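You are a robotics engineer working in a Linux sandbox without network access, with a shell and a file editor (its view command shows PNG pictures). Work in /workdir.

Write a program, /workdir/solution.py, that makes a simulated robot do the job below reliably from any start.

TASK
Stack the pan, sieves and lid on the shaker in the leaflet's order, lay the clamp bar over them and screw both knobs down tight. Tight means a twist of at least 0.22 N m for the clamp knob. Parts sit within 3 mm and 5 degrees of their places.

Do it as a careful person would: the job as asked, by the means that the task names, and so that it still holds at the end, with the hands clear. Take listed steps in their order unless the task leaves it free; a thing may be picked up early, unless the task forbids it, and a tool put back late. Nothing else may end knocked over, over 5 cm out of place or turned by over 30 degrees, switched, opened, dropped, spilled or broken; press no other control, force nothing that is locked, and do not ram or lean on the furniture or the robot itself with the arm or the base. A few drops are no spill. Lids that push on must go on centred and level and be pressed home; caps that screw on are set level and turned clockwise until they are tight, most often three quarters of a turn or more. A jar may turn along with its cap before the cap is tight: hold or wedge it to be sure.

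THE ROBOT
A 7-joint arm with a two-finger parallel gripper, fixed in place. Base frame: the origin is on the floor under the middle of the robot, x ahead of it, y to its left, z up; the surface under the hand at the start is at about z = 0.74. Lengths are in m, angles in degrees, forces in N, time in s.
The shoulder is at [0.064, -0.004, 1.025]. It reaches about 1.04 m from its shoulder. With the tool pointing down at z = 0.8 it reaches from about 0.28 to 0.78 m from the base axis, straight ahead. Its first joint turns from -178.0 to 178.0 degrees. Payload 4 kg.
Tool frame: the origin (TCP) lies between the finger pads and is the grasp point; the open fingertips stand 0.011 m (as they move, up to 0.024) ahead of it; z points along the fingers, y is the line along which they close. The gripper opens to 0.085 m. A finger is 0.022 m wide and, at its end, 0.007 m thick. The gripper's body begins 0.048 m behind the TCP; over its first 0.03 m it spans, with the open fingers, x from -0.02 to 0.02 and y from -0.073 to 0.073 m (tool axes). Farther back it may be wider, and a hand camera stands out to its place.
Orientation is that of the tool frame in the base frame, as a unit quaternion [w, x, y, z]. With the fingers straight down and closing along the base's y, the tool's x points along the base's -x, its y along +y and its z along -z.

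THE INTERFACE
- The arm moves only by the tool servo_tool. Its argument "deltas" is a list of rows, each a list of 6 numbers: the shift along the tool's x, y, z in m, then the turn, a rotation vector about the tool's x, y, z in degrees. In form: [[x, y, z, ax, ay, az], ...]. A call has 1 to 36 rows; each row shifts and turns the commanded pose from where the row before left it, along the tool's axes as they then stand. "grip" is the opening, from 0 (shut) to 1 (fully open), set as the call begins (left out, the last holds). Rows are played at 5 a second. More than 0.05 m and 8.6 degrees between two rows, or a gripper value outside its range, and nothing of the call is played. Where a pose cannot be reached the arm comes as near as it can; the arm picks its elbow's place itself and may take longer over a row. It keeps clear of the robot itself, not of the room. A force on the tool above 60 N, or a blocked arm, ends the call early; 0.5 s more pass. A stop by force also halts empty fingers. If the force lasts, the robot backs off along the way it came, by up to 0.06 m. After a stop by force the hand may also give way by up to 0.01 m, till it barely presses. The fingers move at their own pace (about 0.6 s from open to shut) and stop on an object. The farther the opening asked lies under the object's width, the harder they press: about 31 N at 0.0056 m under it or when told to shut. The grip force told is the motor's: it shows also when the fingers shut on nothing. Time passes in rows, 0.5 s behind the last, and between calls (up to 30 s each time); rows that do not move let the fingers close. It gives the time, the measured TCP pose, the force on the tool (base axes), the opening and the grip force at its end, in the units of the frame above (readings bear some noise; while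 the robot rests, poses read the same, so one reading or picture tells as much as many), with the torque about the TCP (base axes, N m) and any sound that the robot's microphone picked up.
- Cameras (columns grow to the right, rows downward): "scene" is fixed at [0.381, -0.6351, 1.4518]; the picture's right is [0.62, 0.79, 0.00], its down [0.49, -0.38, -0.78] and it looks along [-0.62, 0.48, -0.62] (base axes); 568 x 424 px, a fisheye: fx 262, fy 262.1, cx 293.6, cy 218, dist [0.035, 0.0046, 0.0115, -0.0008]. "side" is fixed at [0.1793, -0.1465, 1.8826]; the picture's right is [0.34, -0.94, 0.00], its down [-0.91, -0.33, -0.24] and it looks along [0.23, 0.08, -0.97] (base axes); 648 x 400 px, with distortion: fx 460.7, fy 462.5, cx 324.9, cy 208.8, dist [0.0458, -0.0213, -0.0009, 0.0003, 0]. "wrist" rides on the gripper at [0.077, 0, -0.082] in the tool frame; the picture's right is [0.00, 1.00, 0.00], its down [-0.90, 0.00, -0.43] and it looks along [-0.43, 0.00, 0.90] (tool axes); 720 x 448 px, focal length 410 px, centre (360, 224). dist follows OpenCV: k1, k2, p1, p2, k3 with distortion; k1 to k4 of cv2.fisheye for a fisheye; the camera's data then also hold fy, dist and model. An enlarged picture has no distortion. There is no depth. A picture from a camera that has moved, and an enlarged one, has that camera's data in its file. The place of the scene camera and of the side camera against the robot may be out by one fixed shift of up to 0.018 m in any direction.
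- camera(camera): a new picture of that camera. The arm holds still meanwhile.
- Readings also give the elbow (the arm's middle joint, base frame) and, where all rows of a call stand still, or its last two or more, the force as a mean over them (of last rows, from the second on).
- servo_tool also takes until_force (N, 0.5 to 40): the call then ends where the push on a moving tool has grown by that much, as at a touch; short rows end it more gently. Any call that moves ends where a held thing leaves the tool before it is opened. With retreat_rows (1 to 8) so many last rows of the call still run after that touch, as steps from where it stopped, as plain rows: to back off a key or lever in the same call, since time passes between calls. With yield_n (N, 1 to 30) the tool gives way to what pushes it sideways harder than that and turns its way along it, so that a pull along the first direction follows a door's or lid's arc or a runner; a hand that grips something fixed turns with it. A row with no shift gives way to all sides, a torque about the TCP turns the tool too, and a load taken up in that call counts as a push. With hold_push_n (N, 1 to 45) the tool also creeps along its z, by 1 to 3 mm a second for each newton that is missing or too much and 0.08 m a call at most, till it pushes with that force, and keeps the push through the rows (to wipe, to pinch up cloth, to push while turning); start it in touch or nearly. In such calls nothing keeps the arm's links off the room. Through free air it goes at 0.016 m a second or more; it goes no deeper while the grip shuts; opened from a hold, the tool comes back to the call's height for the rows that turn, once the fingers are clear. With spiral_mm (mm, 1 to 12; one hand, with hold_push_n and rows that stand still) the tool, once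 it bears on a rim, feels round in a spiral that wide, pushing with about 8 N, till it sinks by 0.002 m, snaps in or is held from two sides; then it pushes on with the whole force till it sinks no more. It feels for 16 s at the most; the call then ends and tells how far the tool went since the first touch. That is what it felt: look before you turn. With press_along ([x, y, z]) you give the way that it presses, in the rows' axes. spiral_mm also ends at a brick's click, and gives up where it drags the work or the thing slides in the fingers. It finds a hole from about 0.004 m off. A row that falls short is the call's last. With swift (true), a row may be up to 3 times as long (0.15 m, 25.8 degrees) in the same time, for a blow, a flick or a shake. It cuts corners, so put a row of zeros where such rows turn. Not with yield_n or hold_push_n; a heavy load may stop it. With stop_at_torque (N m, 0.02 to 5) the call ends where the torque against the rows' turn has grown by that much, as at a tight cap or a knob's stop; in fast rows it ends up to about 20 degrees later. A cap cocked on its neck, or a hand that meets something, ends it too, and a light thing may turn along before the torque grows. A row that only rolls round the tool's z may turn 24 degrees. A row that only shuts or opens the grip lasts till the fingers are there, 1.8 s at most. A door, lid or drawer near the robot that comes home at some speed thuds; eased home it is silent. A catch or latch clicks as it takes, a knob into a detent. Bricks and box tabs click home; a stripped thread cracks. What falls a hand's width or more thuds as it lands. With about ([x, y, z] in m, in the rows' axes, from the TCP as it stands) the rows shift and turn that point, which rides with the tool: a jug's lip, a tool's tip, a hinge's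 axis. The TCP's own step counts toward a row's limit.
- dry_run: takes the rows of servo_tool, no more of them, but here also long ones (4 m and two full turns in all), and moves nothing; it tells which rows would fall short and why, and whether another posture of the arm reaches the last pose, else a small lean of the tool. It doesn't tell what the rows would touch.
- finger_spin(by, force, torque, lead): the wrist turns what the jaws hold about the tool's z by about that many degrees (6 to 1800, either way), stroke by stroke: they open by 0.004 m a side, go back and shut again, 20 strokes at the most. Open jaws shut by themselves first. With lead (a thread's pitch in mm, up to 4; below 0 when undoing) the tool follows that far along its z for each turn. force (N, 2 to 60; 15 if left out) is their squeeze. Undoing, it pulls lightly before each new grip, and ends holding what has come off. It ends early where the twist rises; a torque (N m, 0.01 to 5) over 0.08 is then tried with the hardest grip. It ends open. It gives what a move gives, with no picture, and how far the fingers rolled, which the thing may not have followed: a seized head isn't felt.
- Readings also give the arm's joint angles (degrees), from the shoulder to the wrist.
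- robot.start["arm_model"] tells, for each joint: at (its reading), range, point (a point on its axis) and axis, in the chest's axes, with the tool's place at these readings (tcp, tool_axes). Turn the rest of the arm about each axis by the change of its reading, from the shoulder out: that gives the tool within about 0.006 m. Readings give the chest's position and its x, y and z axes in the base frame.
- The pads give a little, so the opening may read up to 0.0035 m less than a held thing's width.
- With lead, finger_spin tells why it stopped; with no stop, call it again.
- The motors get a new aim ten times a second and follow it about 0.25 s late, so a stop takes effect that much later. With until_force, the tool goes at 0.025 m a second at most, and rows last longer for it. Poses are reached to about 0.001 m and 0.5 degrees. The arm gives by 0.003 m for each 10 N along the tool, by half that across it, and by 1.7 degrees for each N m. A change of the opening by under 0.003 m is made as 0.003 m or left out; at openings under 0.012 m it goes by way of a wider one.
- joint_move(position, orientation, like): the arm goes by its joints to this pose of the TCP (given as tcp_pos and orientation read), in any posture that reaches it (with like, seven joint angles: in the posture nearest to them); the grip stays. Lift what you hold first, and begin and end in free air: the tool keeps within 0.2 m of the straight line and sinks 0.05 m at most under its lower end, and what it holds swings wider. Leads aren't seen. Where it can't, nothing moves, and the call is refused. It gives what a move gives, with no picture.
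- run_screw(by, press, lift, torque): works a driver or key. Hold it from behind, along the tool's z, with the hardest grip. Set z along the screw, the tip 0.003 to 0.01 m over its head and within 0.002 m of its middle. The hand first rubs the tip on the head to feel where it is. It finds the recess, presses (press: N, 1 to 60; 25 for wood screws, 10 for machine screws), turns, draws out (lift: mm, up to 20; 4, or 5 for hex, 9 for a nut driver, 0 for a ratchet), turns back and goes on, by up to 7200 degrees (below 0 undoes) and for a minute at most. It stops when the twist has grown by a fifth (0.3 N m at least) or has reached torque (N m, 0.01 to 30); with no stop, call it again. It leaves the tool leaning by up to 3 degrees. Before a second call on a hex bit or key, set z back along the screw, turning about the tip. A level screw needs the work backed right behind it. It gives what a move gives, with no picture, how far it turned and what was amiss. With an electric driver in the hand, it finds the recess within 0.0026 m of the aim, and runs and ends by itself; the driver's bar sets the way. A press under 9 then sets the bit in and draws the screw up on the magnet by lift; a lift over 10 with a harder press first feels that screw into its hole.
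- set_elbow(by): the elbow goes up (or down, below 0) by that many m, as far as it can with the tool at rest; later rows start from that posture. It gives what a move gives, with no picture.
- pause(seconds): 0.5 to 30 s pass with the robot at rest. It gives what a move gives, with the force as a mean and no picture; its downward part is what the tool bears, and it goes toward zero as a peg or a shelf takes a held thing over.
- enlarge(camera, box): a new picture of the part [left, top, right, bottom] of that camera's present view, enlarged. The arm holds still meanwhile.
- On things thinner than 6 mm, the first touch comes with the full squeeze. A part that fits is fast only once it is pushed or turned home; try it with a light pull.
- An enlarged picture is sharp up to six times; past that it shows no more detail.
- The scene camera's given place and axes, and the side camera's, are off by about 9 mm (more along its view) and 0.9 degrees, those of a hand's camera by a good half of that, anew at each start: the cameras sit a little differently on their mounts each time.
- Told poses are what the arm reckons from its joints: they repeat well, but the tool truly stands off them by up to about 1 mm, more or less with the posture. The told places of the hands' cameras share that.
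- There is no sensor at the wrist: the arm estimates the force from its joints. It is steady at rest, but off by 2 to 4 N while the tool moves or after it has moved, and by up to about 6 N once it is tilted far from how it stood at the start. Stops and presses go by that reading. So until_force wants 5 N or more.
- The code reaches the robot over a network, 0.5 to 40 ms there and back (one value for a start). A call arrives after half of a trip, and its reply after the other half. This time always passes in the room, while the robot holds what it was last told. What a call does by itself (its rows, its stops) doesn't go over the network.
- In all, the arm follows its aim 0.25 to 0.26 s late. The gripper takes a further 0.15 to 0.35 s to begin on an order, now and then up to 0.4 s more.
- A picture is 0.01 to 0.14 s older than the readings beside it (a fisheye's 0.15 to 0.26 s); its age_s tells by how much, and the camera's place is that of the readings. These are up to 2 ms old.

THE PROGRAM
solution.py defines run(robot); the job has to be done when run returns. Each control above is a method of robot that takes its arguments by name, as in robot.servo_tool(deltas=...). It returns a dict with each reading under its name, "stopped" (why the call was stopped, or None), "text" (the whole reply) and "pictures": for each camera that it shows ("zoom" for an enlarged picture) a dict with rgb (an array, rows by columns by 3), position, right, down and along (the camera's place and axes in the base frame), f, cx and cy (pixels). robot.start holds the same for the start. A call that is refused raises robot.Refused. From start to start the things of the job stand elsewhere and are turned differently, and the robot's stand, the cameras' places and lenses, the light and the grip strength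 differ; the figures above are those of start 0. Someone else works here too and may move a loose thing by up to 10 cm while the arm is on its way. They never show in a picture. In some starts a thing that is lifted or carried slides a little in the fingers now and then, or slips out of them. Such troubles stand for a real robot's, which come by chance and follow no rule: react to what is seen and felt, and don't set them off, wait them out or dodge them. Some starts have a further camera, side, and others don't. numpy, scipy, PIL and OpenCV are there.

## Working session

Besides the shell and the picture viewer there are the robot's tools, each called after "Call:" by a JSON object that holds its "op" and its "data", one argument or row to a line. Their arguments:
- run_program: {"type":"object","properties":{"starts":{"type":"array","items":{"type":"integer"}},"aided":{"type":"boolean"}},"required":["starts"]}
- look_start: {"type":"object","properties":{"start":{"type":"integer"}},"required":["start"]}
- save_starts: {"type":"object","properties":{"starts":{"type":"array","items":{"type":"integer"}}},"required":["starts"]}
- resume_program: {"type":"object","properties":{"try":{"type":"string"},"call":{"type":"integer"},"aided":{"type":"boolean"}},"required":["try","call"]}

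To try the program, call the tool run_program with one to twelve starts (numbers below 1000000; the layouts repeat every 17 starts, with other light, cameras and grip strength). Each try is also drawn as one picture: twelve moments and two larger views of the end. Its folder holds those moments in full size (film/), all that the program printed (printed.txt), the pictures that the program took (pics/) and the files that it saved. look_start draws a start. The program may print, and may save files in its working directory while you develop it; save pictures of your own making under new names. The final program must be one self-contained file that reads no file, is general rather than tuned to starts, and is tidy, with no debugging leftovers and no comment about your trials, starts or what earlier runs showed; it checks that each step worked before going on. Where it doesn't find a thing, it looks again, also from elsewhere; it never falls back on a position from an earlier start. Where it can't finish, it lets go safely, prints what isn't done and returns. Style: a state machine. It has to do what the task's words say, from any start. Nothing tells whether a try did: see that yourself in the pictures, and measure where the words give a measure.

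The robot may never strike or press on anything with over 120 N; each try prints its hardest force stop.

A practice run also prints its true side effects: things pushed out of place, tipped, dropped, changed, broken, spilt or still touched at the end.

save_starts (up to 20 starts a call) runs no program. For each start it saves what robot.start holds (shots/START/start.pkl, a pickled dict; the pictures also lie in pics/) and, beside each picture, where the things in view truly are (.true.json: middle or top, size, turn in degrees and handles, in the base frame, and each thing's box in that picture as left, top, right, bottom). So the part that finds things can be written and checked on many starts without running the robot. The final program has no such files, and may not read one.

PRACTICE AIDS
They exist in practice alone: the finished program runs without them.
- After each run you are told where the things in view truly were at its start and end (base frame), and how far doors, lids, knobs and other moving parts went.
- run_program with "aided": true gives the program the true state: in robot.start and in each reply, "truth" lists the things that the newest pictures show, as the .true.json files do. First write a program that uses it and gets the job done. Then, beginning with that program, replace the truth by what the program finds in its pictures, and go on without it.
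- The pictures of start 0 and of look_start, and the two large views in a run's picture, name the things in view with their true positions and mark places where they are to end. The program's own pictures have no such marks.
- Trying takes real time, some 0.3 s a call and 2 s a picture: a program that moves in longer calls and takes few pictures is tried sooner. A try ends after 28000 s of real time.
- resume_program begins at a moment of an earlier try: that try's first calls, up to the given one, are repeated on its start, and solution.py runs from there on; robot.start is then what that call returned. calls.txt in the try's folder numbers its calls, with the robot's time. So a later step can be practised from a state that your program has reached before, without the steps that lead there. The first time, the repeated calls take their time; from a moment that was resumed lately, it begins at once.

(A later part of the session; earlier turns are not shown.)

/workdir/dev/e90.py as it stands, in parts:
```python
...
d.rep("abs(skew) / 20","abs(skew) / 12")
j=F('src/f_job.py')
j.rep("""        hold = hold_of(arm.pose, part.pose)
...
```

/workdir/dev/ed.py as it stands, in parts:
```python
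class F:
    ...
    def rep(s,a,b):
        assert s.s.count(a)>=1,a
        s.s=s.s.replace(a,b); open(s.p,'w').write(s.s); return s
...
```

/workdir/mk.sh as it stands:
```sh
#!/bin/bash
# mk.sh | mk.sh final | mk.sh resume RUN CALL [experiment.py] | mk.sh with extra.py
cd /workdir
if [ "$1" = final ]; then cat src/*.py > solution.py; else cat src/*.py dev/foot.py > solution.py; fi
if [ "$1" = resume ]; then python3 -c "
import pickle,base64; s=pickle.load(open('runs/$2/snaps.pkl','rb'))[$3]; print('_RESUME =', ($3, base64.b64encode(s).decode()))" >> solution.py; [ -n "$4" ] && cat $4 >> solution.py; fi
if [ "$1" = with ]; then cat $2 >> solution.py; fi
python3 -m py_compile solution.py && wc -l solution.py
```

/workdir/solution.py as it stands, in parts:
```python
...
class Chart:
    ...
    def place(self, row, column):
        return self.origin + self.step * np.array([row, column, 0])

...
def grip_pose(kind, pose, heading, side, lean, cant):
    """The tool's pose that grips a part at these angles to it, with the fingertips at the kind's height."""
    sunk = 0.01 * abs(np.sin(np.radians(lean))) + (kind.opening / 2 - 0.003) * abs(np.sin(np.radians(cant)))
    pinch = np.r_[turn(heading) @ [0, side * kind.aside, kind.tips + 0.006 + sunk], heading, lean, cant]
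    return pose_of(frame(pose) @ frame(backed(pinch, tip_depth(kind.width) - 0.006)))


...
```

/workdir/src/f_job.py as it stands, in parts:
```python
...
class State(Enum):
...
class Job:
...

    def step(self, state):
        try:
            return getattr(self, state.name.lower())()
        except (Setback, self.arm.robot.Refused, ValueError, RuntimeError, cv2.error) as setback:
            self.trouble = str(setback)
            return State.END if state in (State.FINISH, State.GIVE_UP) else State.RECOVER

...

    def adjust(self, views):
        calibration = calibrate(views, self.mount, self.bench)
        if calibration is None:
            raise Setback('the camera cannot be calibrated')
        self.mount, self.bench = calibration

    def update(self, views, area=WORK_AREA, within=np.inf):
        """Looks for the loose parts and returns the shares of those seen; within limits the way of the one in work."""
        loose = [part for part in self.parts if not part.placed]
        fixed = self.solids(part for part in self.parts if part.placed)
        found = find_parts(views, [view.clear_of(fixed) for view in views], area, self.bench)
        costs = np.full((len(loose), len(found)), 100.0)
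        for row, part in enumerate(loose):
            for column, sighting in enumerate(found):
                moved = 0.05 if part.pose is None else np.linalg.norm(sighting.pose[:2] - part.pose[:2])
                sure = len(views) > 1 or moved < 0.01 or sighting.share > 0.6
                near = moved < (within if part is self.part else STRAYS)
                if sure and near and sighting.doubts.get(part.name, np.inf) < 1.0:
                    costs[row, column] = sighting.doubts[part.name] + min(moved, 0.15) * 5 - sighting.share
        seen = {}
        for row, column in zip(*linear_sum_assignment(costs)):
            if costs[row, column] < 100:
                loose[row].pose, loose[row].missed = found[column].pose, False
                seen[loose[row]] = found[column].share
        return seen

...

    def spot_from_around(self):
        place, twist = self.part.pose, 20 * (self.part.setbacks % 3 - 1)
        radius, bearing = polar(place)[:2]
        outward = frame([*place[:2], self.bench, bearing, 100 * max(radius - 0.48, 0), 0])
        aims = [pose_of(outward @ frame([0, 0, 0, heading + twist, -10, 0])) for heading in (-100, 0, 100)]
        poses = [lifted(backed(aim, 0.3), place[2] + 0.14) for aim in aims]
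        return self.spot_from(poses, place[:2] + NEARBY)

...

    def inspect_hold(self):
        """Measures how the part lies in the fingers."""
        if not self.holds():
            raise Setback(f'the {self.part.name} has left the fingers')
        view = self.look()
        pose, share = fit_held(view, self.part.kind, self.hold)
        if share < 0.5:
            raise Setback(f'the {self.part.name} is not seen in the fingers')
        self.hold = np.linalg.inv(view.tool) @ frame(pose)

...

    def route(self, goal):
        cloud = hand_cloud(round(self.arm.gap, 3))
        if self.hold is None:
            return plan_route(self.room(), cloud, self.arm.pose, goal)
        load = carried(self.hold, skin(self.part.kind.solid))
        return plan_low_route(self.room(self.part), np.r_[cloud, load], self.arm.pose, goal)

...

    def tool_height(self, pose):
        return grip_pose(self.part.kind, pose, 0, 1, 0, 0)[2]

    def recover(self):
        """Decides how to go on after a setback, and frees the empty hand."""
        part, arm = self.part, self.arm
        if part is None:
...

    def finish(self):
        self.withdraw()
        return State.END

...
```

Call:
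{"op": "run_program", "data": {
  "starts": [140,154,146,158],
  "aided": true
}}

```text
start 140: the program ran to its end; ended at 140 s after 54 calls; force stops 0; side effects: none; picture: runs/042_start140/film.png
truly, at the start (base frame, m): catch pan middle [0.586, 0.073, 0.752], turned -13.0 degrees; purple sieve middle [0.385, 0.315, 0.752], turned 26.0 degrees; blue sieve middle [0.542, -0.405, 0.752], turned -156.0 degrees; green sieve middle [0.647, 0.204, 0.752], turned 81.0 degrees; yellow sieve middle [0.416, -0.492, 0.752], turned 87.0 degrees; orange sieve middle [0.537, 0.249, 0.752], turned -79.0 degrees; red sieve middle [0.563, -0.264, 0.752], turned -39.0 degrees; white sieve middle [0.37, 0.13, 0.752], turned 61.0 degrees; sieve lid middle [0.374, -0.369, 0.754], turned 89.0 degrees; clamp bar middle [0.742, -0.141, 0.746], turned -138.0 degrees; clamp knob middle [0.35, -0.01, 0.75], turned 147.0 degrees; clamp knob middle [0.606, -0.167, 0.75], turned -105.0 degrees
truly, at the end (base frame, m): catch pan middle [0.586, 0.073, 0.752], turned -13.0 degrees; purple sieve middle [0.385, 0.315, 0.752], turned 26.0 degrees; blue sieve middle [0.542, -0.405, 0.752], turned -156.0 degrees; green sieve middle [0.647, 0.204, 0.752], turned 81.0 degrees; yellow sieve middle [0.416, -0.492, 0.752], turned 87.0 degrees; orange sieve middle [0.537, 0.249, 0.752], turned -79.0 degrees; red sieve middle [0.563, -0.264, 0.752], turned -39.0 degrees; white sieve middle [0.37, 0.13, 0.752], turned 61.0 degrees; sieve lid middle [0.374, -0.369, 0.754], turned 89.0 degrees; clamp bar middle [0.49, -0.101, 0.957], turned 90.0 degrees; clamp knob middle [0.35, -0.01, 0.75], turned 147.0 degrees; clamp knob middle [0.606, -0.167, 0.75], turned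 -105.0 degrees
#24 LOCATE bar - there is no way to grip the bar

start 154: the program ran to its end; ended at 153 s after 60 calls; force stops 0; side effects: none; picture: runs/042_start154/film.png
truly, at the start (base frame, m): catch pan middle [0.488, 0.206, 0.752], turned -31.0 degrees; purple sieve middle [0.381, 0.382, 0.752], turned -73.0 degrees; blue sieve middle [0.37, -0.139, 0.752], turned -30.0 degrees; green sieve middle [0.587, 0.348, 0.752], turned 2.0 degrees; yellow sieve middle [0.583, -0.175, 0.752], turned -12.0 degrees; orange sieve middle [0.359, 0.131, 0.752], turned -57.0 degrees; red sieve middle [0.607, -0.343, 0.752], turned -70.0 degrees; white sieve middle [0.628, -0.047, 0.752], turned -161.0 degrees; sieve lid middle [0.439, -0.265, 0.754], turned -112.0 degrees; clamp bar middle [0.816, -0.188, 0.746], turned -108.0 degrees; clamp knob middle [0.322, 0.0, 0.75], turned 84.0 degrees; clamp knob middle [0.704, 0.105, 0.75], turned 25.0 degrees
truly, at the end (base frame, m): catch pan middle [0.488, 0.206, 0.752], turned -31.0 degrees; purple sieve middle [0.381, 0.382, 0.752], turned -73.0 degrees; blue sieve middle [0.37, -0.139, 0.752], turned -30.0 degrees; green sieve middle [0.587, 0.348, 0.752], turned 2.0 degrees; yellow sieve middle [0.583, -0.175, 0.752], turned -12.0 degrees; orange sieve middle [0.359, 0.131, 0.752], turned -57.0 degrees; red sieve middle [0.607, -0.343, 0.752], turned -70.0 degrees; white sieve middle [0.628, -0.047, 0.752], turned -161.0 degrees; sieve lid middle [0.439, -0.265, 0.754], turned -112.0 degrees; clamp bar middle [0.49, 0.001, 0.957], turned -90.0 degrees; clamp knob middle [0.322, 0.0, 0.75], turned 84.0 degrees; clamp knob middle [0.704, 0.105, 0.75], turned 25.0 degrees
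held: gap 0.0328 tool [ 770.3 -223.4  831.6   36.7   36.1   -0. ] thinks [ 778.3 -217.3  804.9   36.6    0.1   -0. ] [([0.782, -0.213, 0.805], -137.0, 2)]

start 146: the program ran to its end; ended at 154 s after 60 calls; force stops 0; side effects: none; picture: runs/042_start146/film.png
truly, at the start (base frame, m): catch pan middle [0.455, 0.161, 0.752], turned 74.0 degrees; purple sieve middle [0.578, 0.228, 0.752], turned -109.0 degrees; blue sieve middle [0.582, -0.246, 0.752], turned 77.0 degrees; green sieve middle [0.718, -0.046, 0.752], turned -71.0 degrees; yellow sieve middle [0.379, -0.455, 0.752], turned -148.0 degrees; orange sieve middle [0.612, 0.394, 0.752], turned 150.0 degrees; red sieve middle [0.717, -0.45, 0.752], turned -39.0 degrees; white sieve middle [0.389, -0.133, 0.752], turned -34.0 degrees; sieve lid middle [0.577, -0.439, 0.754], turned 143.0 degrees; clamp bar middle [0.726, -0.215, 0.746], turned 43.0 degrees; clamp knob middle [0.44, -0.241, 0.75], turned 3.0 degrees; clamp knob middle [0.447, 0.254, 0.75], turned 52.0 degrees
truly, at the end (base frame, m): catch pan middle [0.455, 0.161, 0.752], turned 74.0 degrees; purple sieve middle [0.578, 0.228, 0.752], turned -109.0 degrees; blue sieve middle [0.575, -0.248, 0.752], turned 75.0 degrees; green sieve middle [0.718, -0.046, 0.752], turned -71.0 degrees; yellow sieve middle [0.379, -0.455, 0.752], turned -148.0 degrees; orange sieve middle [0.612, 0.394, 0.752], turned 150.0 degrees; red sieve middle [0.717, -0.45, 0.752], turned -39.0 degrees; white sieve middle [0.389, -0.133, 0.752], turned -34.0 degrees; sieve lid middle [0.577, -0.439, 0.754], turned 143.0 degrees; clamp bar middle [0.54, -0.05, 0.957], turned -90.0 degrees; clamp knob middle [0.44, -0.241, 0.75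], turned 3.0 degrees; clamp knob middle [0.447, 0.254, 0.75], turned 52.0 degrees
held: gap 0.0328 tool [ 659.9 -224.1  823.9    8.3   44.3    0.3] thinks [ 671.5 -222.2  799.7    8.5    0.7    0.4] [([0.677, -0.22, 0.799], 14.0, 1)]

start 158: the program ran to its end; ended at 177 s after 69 calls; force stops 0; side effects: none; picture: runs/042_start158/film.png
truly, at the start (base frame, m): catch pan middle [0.725, 0.11, 0.752], turned -81.0 degrees; purple sieve middle [0.59, 0.1, 0.752], turned 83.0 degrees; blue sieve middle [0.446, -0.09, 0.752], turned -177.0 degrees; green sieve middle [0.727, 0.245, 0.752], turned -78.0 degrees; yellow sieve middle [0.502, -0.477, 0.752], turned 45.0 degrees; orange sieve middle [0.746, -0.035, 0.752], turned 115.0 degrees; red sieve middle [0.801, -0.438, 0.752], turned -119.0 degrees; white sieve middle [0.435, 0.036, 0.752], turned 34.0 degrees; sieve lid middle [0.586, -0.354, 0.754], turned -78.0 degrees; clamp bar middle [0.785, -0.232, 0.746], turned -92.0 degrees; clamp knob middle [0.433, -0.203, 0.75], turned -63.0 degrees; clamp knob middle [0.579, 0.261, 0.75], turned -163.0 degrees
truly, at the end (base frame, m): catch pan middle [0.725, 0.11, 0.752], turned -81.0 degrees; purple sieve middle [0.59, 0.1, 0.752], turned 83.0 degrees; blue sieve middle [0.446, -0.09, 0.752], turned -177.0 degrees; green sieve middle [0.727, 0.245, 0.752], turned -78.0 degrees; yellow sieve middle [0.502, -0.477, 0.752], turned 45.0 degrees; orange sieve middle [0.746, -0.035, 0.752], turned 115.0 degrees; red sieve middle [0.801, -0.438, 0.752], turned -119.0 degrees; white sieve middle [0.435, 0.036, 0.752], turned 34.0 degrees; sieve lid middle [0.586, -0.354, 0.754], turned -78.0 degrees; clamp bar middle [0.591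, -0.099, 0.957], turned 90.0 degrees; clamp knob middle [0.433, -0.203, 0.75], turned -63.0 degrees; clamp knob middle [0.579, 0.261, 0.75], turned -163.0 degrees
#32 PICK bar - slip z52
```

```bash
cd /workdir && ./mk.sh
```

```text
1802 solution.py
```

Call:
{"op": "run_program", "data": {
  "starts": [169,170,171,172,173,174,175,176,177,178]
}}

```text
start 169: the program ran to its end; ended at 968 s after 298 calls; force stops 0; side effects: none; picture: runs/043_start169/film.png
truly, at the start (base frame, m): catch pan middle [0.59, 0.15, 0.752], turned 12.0 degrees; purple sieve middle [0.386, 0.25, 0.752], turned -176.0 degrees; blue sieve middle [0.755, -0.245, 0.752], turned -19.0 degrees; green sieve middle [0.524, 0.302, 0.752], turned -147.0 degrees; yellow sieve middle [0.367, -0.412, 0.752], turned -98.0 degrees; orange sieve middle [0.416, 0.133, 0.752], turned -95.0 degrees; red sieve middle [0.752, -0.378, 0.752], turned -25.0 degrees; white sieve middle [0.33, 0.02, 0.752], turned -10.0 degrees; sieve lid middle [0.44, -0.271, 0.754], turned 102.0 degrees; clamp bar middle [0.698, -0.061, 0.746], turned 66.0 degrees; clamp knob middle [0.321, -0.19, 0.75], turned 38.0 degrees; clamp knob middle [0.302, -0.125, 0.75], turned 49.0 degrees
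truly, at the end (base frame, m): catch pan middle [0.44, -0.05, 0.808], turned -59.0 degrees; purple sieve middle [0.44, -0.05, 0.826], turned 58.0 degrees; blue sieve middle [0.44, -0.05, 0.844], turned -132.0 degrees; green sieve middle [0.44, -0.05, 0.862], turned 99.0 degrees; yellow sieve middle [0.439, -0.05, 0.88], turned -111.0 degrees; orange sieve middle [0.44, -0.05, 0.898], turned -154.0 degrees; red sieve middle [0.44, -0.05, 0.916], turned -18.0 degrees; white sieve middle [0.44, -0.05, 0.934], turned -78.0 degrees; sieve lid middle [0.44, -0.05, 0.953], turned 133.0 degrees; clamp bar middle [0.44, -0.05, 0.957], turned -90.0 degrees; clamp knob middle [0.44, -0.125, 0.973], turned 67.0 degrees; clamp knob middle [0.44, 0.025, 0.973], turned -27.0 degrees

start 170: the program ran to its end; ended at 976 s after 308 calls; force stops 0; side effects: none; picture: runs/043_start170/film.png
truly, at the start (base frame, m): catch pan middle [0.474, 0.138, 0.752], turned -76.0 degrees; purple sieve middle [0.291, 0.157, 0.752], turned 165.0 degrees; blue sieve middle [0.427, -0.28, 0.752], turned -178.0 degrees; green sieve middle [0.524, 0.349, 0.752], turned 147.0 degrees; yellow sieve middle [0.265, -0.241, 0.752], turned 42.0 degrees; orange sieve middle [0.302, 0.282, 0.752], turned -4.0 degrees; red sieve middle [0.455, -0.453, 0.752], turned 48.0 degrees; white sieve middle [0.257, 0.007, 0.752], turned 48.0 degrees; sieve lid middle [0.308, -0.462, 0.754], turned -167.0 degrees; clamp bar middle [0.663, -0.223, 0.746], turned 159.0 degrees; clamp knob middle [0.272, -0.099, 0.75], turned -111.0 degrees; clamp knob middle [0.626, -0.021, 0.75], turned 107.0 degrees
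truly, at the end (base frame, m): catch pan middle [0.391, -0.1, 0.808], turned -148.0 degrees; purple sieve middle [0.391, -0.101, 0.826], turned 74.0 degrees; blue sieve middle [0.391, -0.1, 0.844], turned 145.0 degrees; green sieve middle [0.39, -0.101, 0.862], turned 26.0 degrees; yellow sieve middle [0.39, -0.1, 0.88], turned -1.0 degrees; orange sieve middle [0.39, -0.1, 0.898], turned -92.0 degrees; red sieve middle [0.39, -0.1, 0.916], turned 53.0 degrees; white sieve middle [0.39, -0.1, 0.934], turned 28.0 degrees; sieve lid middle [0.389, -0.1, 0.953], turned -119.0 degrees; clamp bar middle [0.389, -0.101, 0.957], turned 90.0 degrees; clamp knob middle [0.39, -0.025, 0.973], turned -50.0 degrees; clamp knob middle [0.39, -0.175, 0.973], turned 48.0 degrees

start 171: the program ran to its end; ended at 977 s after 312 calls; force stops 0; side effects: none; picture: runs/043_start171/film.png
truly, at the start (base frame, m): catch pan middle [0.488, 0.206, 0.752], turned -31.0 degrees; purple sieve middle [0.38, 0.382, 0.752], turned -73.0 degrees; blue sieve middle [0.37, -0.139, 0.752], turned -30.0 degrees; green sieve middle [0.587, 0.348, 0.752], turned 3.0 degrees; yellow sieve middle [0.583, -0.175, 0.752], turned -12.0 degrees; orange sieve middle [0.359, 0.131, 0.752], turned -57.0 degrees; red sieve middle [0.607, -0.343, 0.752], turned -70.0 degrees; white sieve middle [0.628, -0.047, 0.752], turned -161.0 degrees; sieve lid middle [0.439, -0.265, 0.754], turned -112.0 degrees; clamp bar middle [0.816, -0.188, 0.746], turned -108.0 degrees; clamp knob middle [0.322, 0.0, 0.75], turned 84.0 degrees; clamp knob middle [0.704, 0.105, 0.75], turned 25.0 degrees
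truly, at the end (base frame, m): catch pan middle [0.49, 0.0, 0.808], turned -115.0 degrees; purple sieve middle [0.49, 0.0, 0.826], turned -36.0 degrees; blue sieve middle [0.491, 0.0, 0.844], turned -110.0 degrees; green sieve middle [0.49, 0.0, 0.862], turned -112.0 degrees; yellow sieve middle [0.49, 0.0, 0.88], turned 67.0 degrees; orange sieve middle [0.49, 0.0, 0.898], turned -40.0 degrees; red sieve middle [0.49, 0.0, 0.916], turned -75.0 degrees; white sieve middle [0.491, -0.001, 0.934], turned 168.0 degrees; sieve lid middle [0.491, 0.0, 0.953], turned -76.0 degrees; clamp bar middle [0.49, 0.0, 0.957], turned -90.0 degrees; clamp knob middle [0.49, -0.075, 0.973], turned 63.0 degrees; clamp knob middle [0.49, 0.075, 0.973], turned -33.0 degrees

start 172: the program ran to its end; ended at 992 s after 316 calls; force stops 0; side effects: none; picture: runs/043_start172/film.png
truly, at the start (base frame, m): catch pan middle [0.541, 0.102, 0.752], turned -74.0 degrees; purple sieve middle [0.277, 0.237, 0.752], turned 176.0 degrees; blue sieve middle [0.557, -0.031, 0.752], turned 176.0 degrees; green sieve middle [0.532, 0.259, 0.752], turned -43.0 degrees; yellow sieve middle [0.338, -0.342, 0.752], turned 172.0 degrees; orange sieve middle [0.393, 0.295, 0.752], turned 133.0 degrees; red sieve middle [0.46, -0.426, 0.752], turned -149.0 degrees; white sieve middle [0.245, 0.088, 0.752], turned -127.0 degrees; sieve lid middle [0.386, -0.548, 0.754], turned 111.0 degrees; clamp bar middle [0.575, -0.244, 0.746], turned 96.0 degrees; clamp knob middle [0.491, -0.328, 0.75], turned 86.0 degrees; clamp knob middle [0.403, 0.124, 0.75], turned 89.0 degrees
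truly, at the end (base frame, m): catch pan middle [0.39, -0.101, 0.808], turned -140.0 degrees; purple sieve middle [0.39, -0.101, 0.826], turned 46.0 degrees; blue sieve middle [0.39, -0.1, 0.844], turned 92.0 degrees; green sieve middle [0.39, -0.1, 0.862], turned -157.0 degrees; yellow sieve middle [0.39, -0.101, 0.88], turned 141.0 degrees; orange sieve middle [0.39, -0.1, 0.898], turned 50.0 degrees; red sieve middle [0.39, -0.101, 0.916], turned -142.0 degrees; white sieve middle [0.391, -0.1, 0.934], turned 179.0 degrees; sieve lid middle [0.39, -0.1, 0.953], turned 152.0 degrees; clamp bar middle [0.389, -0.101, 0.957], turned 90.0 degrees; clamp knob middle [0.39, -0.175, 0.973], turned 41.0 degrees; clamp knob middle [0.39, -0.025, 0.973], turned -1.0 degrees

start 173: the program ran to its end; ended at 1052 s after 342 calls; force stops 0; side effects: none; picture: runs/043_start173/film.png
truly, at the start (base frame, m): catch pan middle [0.436, 0.082, 0.752], turned -57.0 degrees; purple sieve middle [0.463, 0.236, 0.752], turned 139.0 degrees; blue sieve middle [0.459, -0.381, 0.752], turned 179.0 degrees; green sieve middle [0.715, 0.223, 0.752], turned -22.0 degrees; yellow sieve middle [0.448, -0.547, 0.752], turned 161.0 degrees; orange sieve middle [0.64, 0.086, 0.752], turned 100.0 degrees; red sieve middle [0.876, -0.234, 0.752], turned -77.0 degrees; white sieve middle [0.702, -0.02, 0.752], turned 92.0 degrees; sieve lid middle [0.418, -0.241, 0.754], turned 161.0 degrees; clamp bar middle [0.648, -0.281, 0.746], turned -109.0 degrees; clamp knob middle [0.548, -0.467, 0.75], turned 171.0 degrees; clamp knob middle [0.446, -0.02, 0.75], turned 70.0 degrees
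truly, at the end (base frame, m): catch pan middle [0.54, -0.151, 0.808], turned -124.0 degrees; purple sieve middle [0.54, -0.151, 0.826], turned 26.0 degrees; blue sieve middle [0.541, -0.151, 0.844], turned 138.0 degrees; green sieve middle [0.54, -0.15, 0.862], turned -119.0 degrees; yellow sieve middle [0.541, -0.15, 0.88], turned 148.0 degrees; orange sieve middle [0.542, -0.15, 0.898], turned 53.0 degrees; red sieve middle [0.541, -0.15, 0.916], turned -96.0 degrees; white sieve middle [0.541, -0.15, 0.934], turned 53.0 degrees; sieve lid middle [0.54, -0.15, 0.953], turned 160.0 degrees; clamp bar middle [0.54, -0.15, 0.957], turned -91.0 degrees; clamp knob middle [0.54, -0.225, 0.973], turned 166.0 degrees; clamp knob middle [0.54, -0.075, 0.973], turned 59.0 degrees
#52 PICK purple sieve - slip z117
#194 CARRY white sieve - slip z116

start 174: the program ran to its end; ended at 1102 s after 351 calls; force stops 0; side effects: none; picture: runs/043_start174/film.png
truly, at the start (base frame, m): catch pan middle [0.586, 0.073, 0.752], turned -13.0 degrees; purple sieve middle [0.384, 0.315, 0.752], turned 26.0 degrees; blue sieve middle [0.542, -0.405, 0.752], turned -156.0 degrees; green sieve middle [0.647, 0.204, 0.752], turned 81.0 degrees; yellow sieve middle [0.416, -0.492, 0.752], turned 87.0 degrees; orange sieve middle [0.537, 0.249, 0.752], turned -79.0 degrees; red sieve middle [0.563, -0.264, 0.752], turned -39.0 degrees; white sieve middle [0.37, 0.13, 0.752], turned 61.0 degrees; sieve lid middle [0.374, -0.369, 0.754], turned 89.0 degrees; clamp bar middle [0.742, -0.14, 0.746], turned -138.0 degrees; clamp knob middle [0.35, -0.01, 0.75], turned 147.0 degrees; clamp knob middle [0.606, -0.167, 0.75], turned -105.0 degrees
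truly, at the end (base frame, m): catch pan middle [0.49, -0.1, 0.808], turned -108.0 degrees; purple sieve middle [0.49, -0.1, 0.826], turned -108.0 degrees; blue sieve middle [0.49, -0.101, 0.844], turned 155.0 degrees; green sieve middle [0.49, -0.1, 0.862], turned -20.0 degrees; yellow sieve middle [0.49, -0.1, 0.88], turned 73.0 degrees; orange sieve middle [0.49, -0.1, 0.898], turned -161.0 degrees; red sieve middle [0.49, -0.1, 0.916], turned -50.0 degrees; white sieve middle [0.49, -0.101, 0.934], turned 4.0 degrees; sieve lid middle [0.49, -0.101, 0.953], turned 125.0 degrees; clamp bar middle [0.491, -0.101, 0.957], turned 90.0 degrees; clamp knob middle [0.49, -0.025, 0.973], turned -172.0 degrees; clamp knob middle [0.49, -0.175, 0.973], turned 165.0 degrees
#30 PICK pan - the pan is not gripped
#47 PICK pan - slip z115

start 175: the program ran to its end; ended at 1057 s after 341 calls; force stops 0; side effects: none; picture: runs/043_start175/film.png
truly, at the start (base frame, m): catch pan middle [0.725, 0.11, 0.752], turned -81.0 degrees; purple sieve middle [0.59, 0.1, 0.752], turned 83.0 degrees; blue sieve middle [0.446, -0.09, 0.752], turned -177.0 degrees; green sieve middle [0.727, 0.245, 0.752], turned -78.0 degrees; yellow sieve middle [0.502, -0.477, 0.752], turned 45.0 degrees; orange sieve middle [0.746, -0.035, 0.752], turned 115.0 degrees; red sieve middle [0.801, -0.438, 0.752], turned -119.0 degrees; white sieve middle [0.435, 0.036, 0.752], turned 34.0 degrees; sieve lid middle [0.586, -0.354, 0.754], turned -78.0 degrees; clamp bar middle [0.785, -0.232, 0.746], turned -92.0 degrees; clamp knob middle [0.433, -0.203, 0.75], turned -63.0 degrees; clamp knob middle [0.579, 0.261, 0.75], turned -163.0 degrees
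truly, at the end (base frame, m): catch pan middle [0.591, -0.1, 0.808], turned 167.0 degrees; purple sieve middle [0.59, -0.1, 0.826], turned -11.0 degrees; blue sieve middle [0.591, -0.1, 0.844], turned 82.0 degrees; green sieve middle [0.591, -0.1, 0.862], turned -173.0 degrees; yellow sieve middle [0.591, -0.1, 0.88], turned 27.0 degrees; orange sieve middle [0.59, -0.099, 0.898], turned 100.0 degrees; red sieve middle [0.591, -0.1, 0.916], turned -118.0 degrees; white sieve middle [0.59, -0.1, 0.934], turned -10.0 degrees; sieve lid middle [0.589, -0.1, 0.953], turned -54.0 degrees; clamp bar middle [0.591, -0.1, 0.957], turned -90.0 degrees; clamp knob middle [0.59, -0.025, 0.973], turned -101.0 degrees; clamp knob middle [0.59, -0.175, 0.973], turned 122.0 degrees
#32 PICK pan - slip z115
#151 PICK orange sieve - the orange sieve is not gripped

start 176: the program ran to its end; ended at 972 s after 314 calls; force stops 0; side effects: none; picture: runs/043_start176/film.png
truly, at the start (base frame, m): catch pan middle [0.669, 0.069, 0.752], turned -155.0 degrees; purple sieve middle [0.43, 0.131, 0.752], turned 51.0 degrees; blue sieve middle [0.761, -0.168, 0.752], turned 161.0 degrees; green sieve middle [0.706, 0.225, 0.752], turned 116.0 degrees; yellow sieve middle [0.446, -0.572, 0.752], turned 32.0 degrees; orange sieve middle [0.543, 0.269, 0.752], turned -98.0 degrees; red sieve middle [0.572, -0.448, 0.752], turned 178.0 degrees; white sieve middle [0.406, -0.033, 0.752], turned -11.0 degrees; sieve lid middle [0.687, -0.313, 0.754], turned 108.0 degrees; clamp bar middle [0.66, -0.108, 0.746], turned -88.0 degrees; clamp knob middle [0.368, -0.343, 0.75], turned -104.0 degrees; clamp knob middle [0.412, -0.256, 0.75], turned 33.0 degrees
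truly, at the end (base frame, m): catch pan middle [0.541, -0.15, 0.808], turned 146.0 degrees; purple sieve middle [0.54, -0.15, 0.826], turned -57.0 degrees; blue sieve middle [0.541, -0.15, 0.844], turned 70.0 degrees; green sieve middle [0.541, -0.15, 0.862], turned 20.0 degrees; yellow sieve middle [0.54, -0.151, 0.88], turned 9.0 degrees; orange sieve middle [0.54, -0.15, 0.898], turned -170.0 degrees; red sieve middle [0.54, -0.15, 0.916], turned 180.0 degrees; white sieve middle [0.54, -0.15, 0.934], turned -40.0 degrees; sieve lid middle [0.541, -0.15, 0.953], turned 120.0 degrees; clamp bar middle [0.539, -0.15, 0.957], turned -90.0 degrees; clamp knob middle [0.54, -0.225, 0.973], turned -135.0 degrees; clamp knob middle [0.54, -0.075, 0.973], turned 2.0 degrees

start 177: the program ran to its end; ended at 1004 s after 331 calls; force stops 0; side effects: none; picture: runs/043_start177/film.png
truly, at the start (base frame, m): catch pan middle [0.55, -0.073, 0.752], turned 80.0 degrees; purple sieve middle [0.475, 0.144, 0.752], turned -134.0 degrees; blue sieve middle [0.432, -0.468, 0.752], turned -167.0 degrees; green sieve middle [0.592, 0.065, 0.752], turned 5.0 degrees; yellow sieve middle [0.318, -0.381, 0.752], turned 16.0 degrees; orange sieve middle [0.502, 0.313, 0.752], turned 15.0 degrees; red sieve middle [0.574, -0.442, 0.752], turned -96.0 degrees; white sieve middle [0.289, -0.1, 0.752], turned -34.0 degrees; sieve lid middle [0.481, -0.316, 0.754], turned -20.0 degrees; clamp bar middle [0.654, -0.24, 0.746], turned 86.0 degrees; clamp knob middle [0.36, -0.293, 0.75], turned -179.0 degrees; clamp knob middle [0.368, 0.156, 0.75], turned 66.0 degrees
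truly, at the end (base frame, m): catch pan middle [0.44, -0.101, 0.808], turned 32.0 degrees; purple sieve middle [0.44, -0.101, 0.826], turned 118.0 degrees; blue sieve middle [0.44, -0.101, 0.844], turned 158.0 degrees; green sieve middle [0.44, -0.101, 0.862], turned -78.0 degrees; yellow sieve middle [0.441, -0.1, 0.88], turned 4.0 degrees; orange sieve middle [0.441, -0.101, 0.898], turned -63.0 degrees; red sieve middle [0.44, -0.101, 0.916], turned -96.0 degrees; white sieve middle [0.44, -0.101, 0.934], turned -40.0 degrees; sieve lid middle [0.439, -0.1, 0.953], turned 12.0 degrees; clamp bar middle [0.439, -0.101, 0.957], turned 90.0 degrees; clamp knob middle [0.44, -0.175, 0.973], turned 170.0 degrees; clamp knob middle [0.44, -0.025, 0.973], turned 8.0 degrees
#195 PICK lid - the lid is not gripped

start 178: the program ran to its end; ended at 1068 s after 343 calls; force stops 0; side effects: none; picture: runs/043_start178/film.png
truly, at the start (base frame, m): catch pan middle [0.685, 0.105, 0.752], turned -91.0 degrees; purple sieve middle [0.419, 0.066, 0.752], turned -32.0 degrees; blue sieve middle [0.672, -0.388, 0.752], turned -2.0 degrees; green sieve middle [0.44, 0.355, 0.752], turned 166.0 degrees; yellow sieve middle [0.403, -0.373, 0.752], turned -117.0 degrees; orange sieve middle [0.593, 0.3, 0.752], turned 1.0 degrees; red sieve middle [0.762, -0.153, 0.752], turned -21.0 degrees; white sieve middle [0.477, 0.236, 0.752], turned -20.0 degrees; sieve lid middle [0.523, -0.405, 0.754], turned -1.0 degrees; clamp bar middle [0.647, -0.191, 0.746], turned 91.0 degrees; clamp knob middle [0.482, -0.286, 0.75], turned -5.0 degrees; clamp knob middle [0.59, 0.19, 0.75], turned -153.0 degrees
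truly, at the end (base frame, m): catch pan middle [0.54, -0.001, 0.808], turned 11.0 degrees; purple sieve middle [0.54, -0.001, 0.826], turned -130.0 degrees; blue sieve middle [0.54, 0.0, 0.844], turned -91.0 degrees; green sieve middle [0.54, 0.0, 0.862], turned -157.0 degrees; yellow sieve middle [0.54, 0.0, 0.88], turned -2.0 degrees; orange sieve middle [0.54, 0.0, 0.898], turned 13.0 degrees; red sieve middle [0.54, 0.0, 0.916], turned 10.0 degrees; white sieve middle [0.541, 0.0, 0.934], turned -14.0 degrees; sieve lid middle [0.54, 0.0, 0.953], turned 38.0 degrees; clamp bar middle [0.54, 0.0, 0.957], turned -90.0 degrees; clamp knob middle [0.54, 0.075, 0.973], turned -30.0 degrees; clamp knob middle [0.54, -0.075, 0.973], turned 132.0 degrees
#29 PICK pan - the fingers met something on their way to the pan
#68 PICK purple sieve - slip z97
```

```bash
cd /workdir && for p in "174 30" "175 151" "177 195" "178 29"; do set -- $p; echo "== $1"; grep -n -B12 -A22 -m1 "^   #$2 " runs/043_start$1/out.txt | grep -E "found|#$2 |!!|PICK|fallen|until" | cut -c1-330; done
```

```text
== 174
29-  found knob[ 606.4 -165.8   15.5]s0.70d0.00 bar[ 741.5 -139.7   41.8]s0.67d0.00 blue sieve[ 541.4 -404.4    0. ]s0.67d0.02 lid[ 374.9 -367.8    0. ]s0.66d0.00 white sieve[369.4 131.3   0. ]s0.65d0.07 knob[349.   -9.   26.3]s0.64d0.00 yellow sieve[ 415.6 -491.7    0. ]s0.63d0.01 orange sieve[536.3 250.7   0. ]s0.63d0.07 green
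36-  found pan[585.9  73.8   0. ]s0.72d0.13 orange sieve[535.6 251.1   0. ]s0.69d0.66 green sieve[646.3 205.2   0. ]s0.65d0.27
37-PICK pan
39-   #29 servo 11 {'until_force': 10} t88 [584.4 112.8 777.    8.2  -9.8   0.2] g20.0 [-1.1 -1.3 -1. ] [  0  56 -23  73  20  64 -17]  
40:   #30 servo 5 {'grip': 0.0} t90 [584.4 112.9 777.    8.2  -9.8   0.2] g0.0 [-1.  -1.4 -1. ] [  0  56 -23  73  20  64 -17]  
41-  !! the pan is not gripped
54-  found bar[ 742.4 -138.    41.8]s0.71d0.00 white sieve[370.3 130.6   0. ]s0.70d0.22 orange sieve[536.1 250.6   0. ]s0.62d0.33 green sieve[646.8 205.1   0. ]s0.60d0.17 pan[526.8  79.6   0. ]s0.59d0.15
== 175
225-  found orange sieve[746.  -35.2   0. ]s0.82d0.43
226-PICK orange sieve
228-   #150 servo 11 {'until_force': 10} t341 [743.7 -73.9 775.5  -2.9   0.1   0.1] g20.2 [1.2 0.6 1.3] [-7 68 -3 41  3 72  2]  
229:   #151 servo 5 {'grip': 0.0} t343 [743.7 -73.6 776.   -2.7  -0.1  -0. ] g0.0 [ 0.9 -0.2 -0.8] [-7 68 -3 40  3 72  2]  
230-  !! the orange sieve is not gripped
244-  found bar[ 785.6 -232.4   87.7]s0.84d0.00 orange sieve[843.6 -40.6   0. ]s0.82d0.92
249-  found orange sieve[842.3 -40.6   0. ]s0.83d0.08
250-PICK orange sieve
== 177
297-  found lid[ 481.4 -316.6    0. ]s0.84d0.00
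298-PICK lid
300-   #194 servo 10 {'until_force': 10} t395 [ 481.1 -316.1  778.9  -37.     0.2   -0.2] g37.9 [-1.   0.3  1.9] [-25  48  20  90 -21  46  17]  
301:   #195 servo 5 {'grip': 0.0} t397 [ 482.1 -316.3  779.   -37.     0.2   -0.2] g0.0 [-1.3  0.   1.5] [-25  48  20  90 -21  46  16]  
302-  !! the lid is not gripped
315-  found knob[ 360.  -293.1    0.3]s0.79d0.00 lid[ 451.7 -406.7    0. ]s0.77d0.00 bar[ 653.2 -240.6   86.5]s0.76d0.00
320-  found lid[ 452.  -407.6    0. ]s0.88d0.00 knob[ 360.6 -293.2   -0.3]s0.78d0.00
321-PICK lid
323-   #209 servo 10 {'until_force': 10} t435 [ 451.6 -407.7  778.9  -46.2    0.2   -0.1] g37.9 [ 0.2 -0.8  1.7] [-33  52  25  80 -25  53  18]  
== 178
29-  found bar[ 646.6 -191.2   91. ]s0.75d0.00 knob[590.  190.   25.8]s0.74d0.00 knob[ 481.5 -286.1   -3.5]s0.74d0.00 yellow sieve[ 402.9 -373.3    0. ]s0.72d0.03 white sieve[477.3 236.3   0. ]s0.70d0.09 lid[ 523.  -405.2    0. ]s0.70d0.00 blue sieve[ 672.5 -388.1    0. ]s0.69d0.27 red sieve[ 763.1 -154.1    0. ]s0.63d0.02 pan[6
36-  found ?[477.4 234.7   0. ]s0.74d9.00 pan[684.7 104.1   0. ]s0.70d0.14 knob[589.8 189.4  27.2]s0.69d0.00
37-PICK pan
39:   #29 servo 11 {'until_force': 10} t85 [696.5  66.5 790.4   9.4  -9.9  -0.1] g20.5 [ 0.6 -1.3  1.4] [  0  70 -23  37  21  85  -5]  stopped in row 9: the force on the tool changed by as much as was asked; the commanded pose now lies on the row's line, as far along as the tool got
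40-  !! the fingers met something on their way to the pan
53-  found white sieve[477.2 236.6   0. ]s0.73d0.20 knob[590.  190.5  26.9]s0.72d0.00 pan[730.6  24.9   0. ]s0.61d0.10 orange sieve[595.3 298.3   0. ]s0.59d0.21
```

```bash
cd /workdir && cp -r src dev/src_v35 && cat > dev/e91.py <<'E'
from ed import F
j=F('src/f_job.py')
j.rep("""            self.trouble = str(setback)
            return State.END""","""            self.trouble = str(setback).split(';')[0]
            print(f'Setback in {state.name}: {self.trouble}')
            return State.END""")
j.rep("""    def step(self, state):
        try:""","""    def step(self, state):
        \"\"\"Runs a state. A refused move and a fit that breaks down are setbacks like any other.\"\"\"
        try:""")
j.rep('''        """Looks for the loose parts and returns the shares of those seen; within limits the way of the one in work."""
''','''        """Looks for the loose parts, and returns the shares of those that are seen.

        The part in work is looked for within this distance of its last place.
        """
''')
j.rep('''    def spot_from_around(self):
''','''    def spot_from_around(self):
        """Looks at the part's last place from three sides."""
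''')
j.rep('''    def adjust(self, views):
''','''    def adjust(self, views):
        """Calibrates the camera's mount and the bench's height."""
''')
j.rep('''    def route(self, goal):
''','''    def route(self, goal):
        """The poses by which the hand and its load get to a goal; None if there is no clear way."""
''')
j.rep('''    def finish(self):
''','''    def finish(self):
        """Takes the hand clear of the work."""
''')
j.rep('''    def tool_height(self, pose):
        return grip_pose(self.part.kind, pose, 0, 1, 0, 0)[2]

''','')
j.rep('''    def inspect_hold(self):
''','''    def tool_height(self, pose):
        """The height of an upright grip on the part at this pose."""
        return grip_pose(self.part.kind, pose, 0, 1, 0, 0)[2]

    def inspect_hold(self):
''')
E
cd dev && python3 e91.py && cd .. && ./mk.sh final && awk 'length>120' solution.py | wc -l && grep -n "open(\|import \|print(" solution.py
```

```text
1731 solution.py
0
7:from dataclasses import dataclass, replace
8:from enum import Enum, auto
9:from functools import lru_cache
10:from itertools import chain, islice, product, takewhile
11:from operator import attrgetter, itemgetter
13:import cv2
14:import numpy as np
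15:from scipy.optimize import least_squares, linear_sum_assignment
16:from scipy.spatial import ConvexHull
17:from scipy.spatial.transform import Rotation
1297:            print(f'Setback in {state.name}: {self.trouble}')
1722:        print(f'Not done: {left} - {self.trouble}')
```

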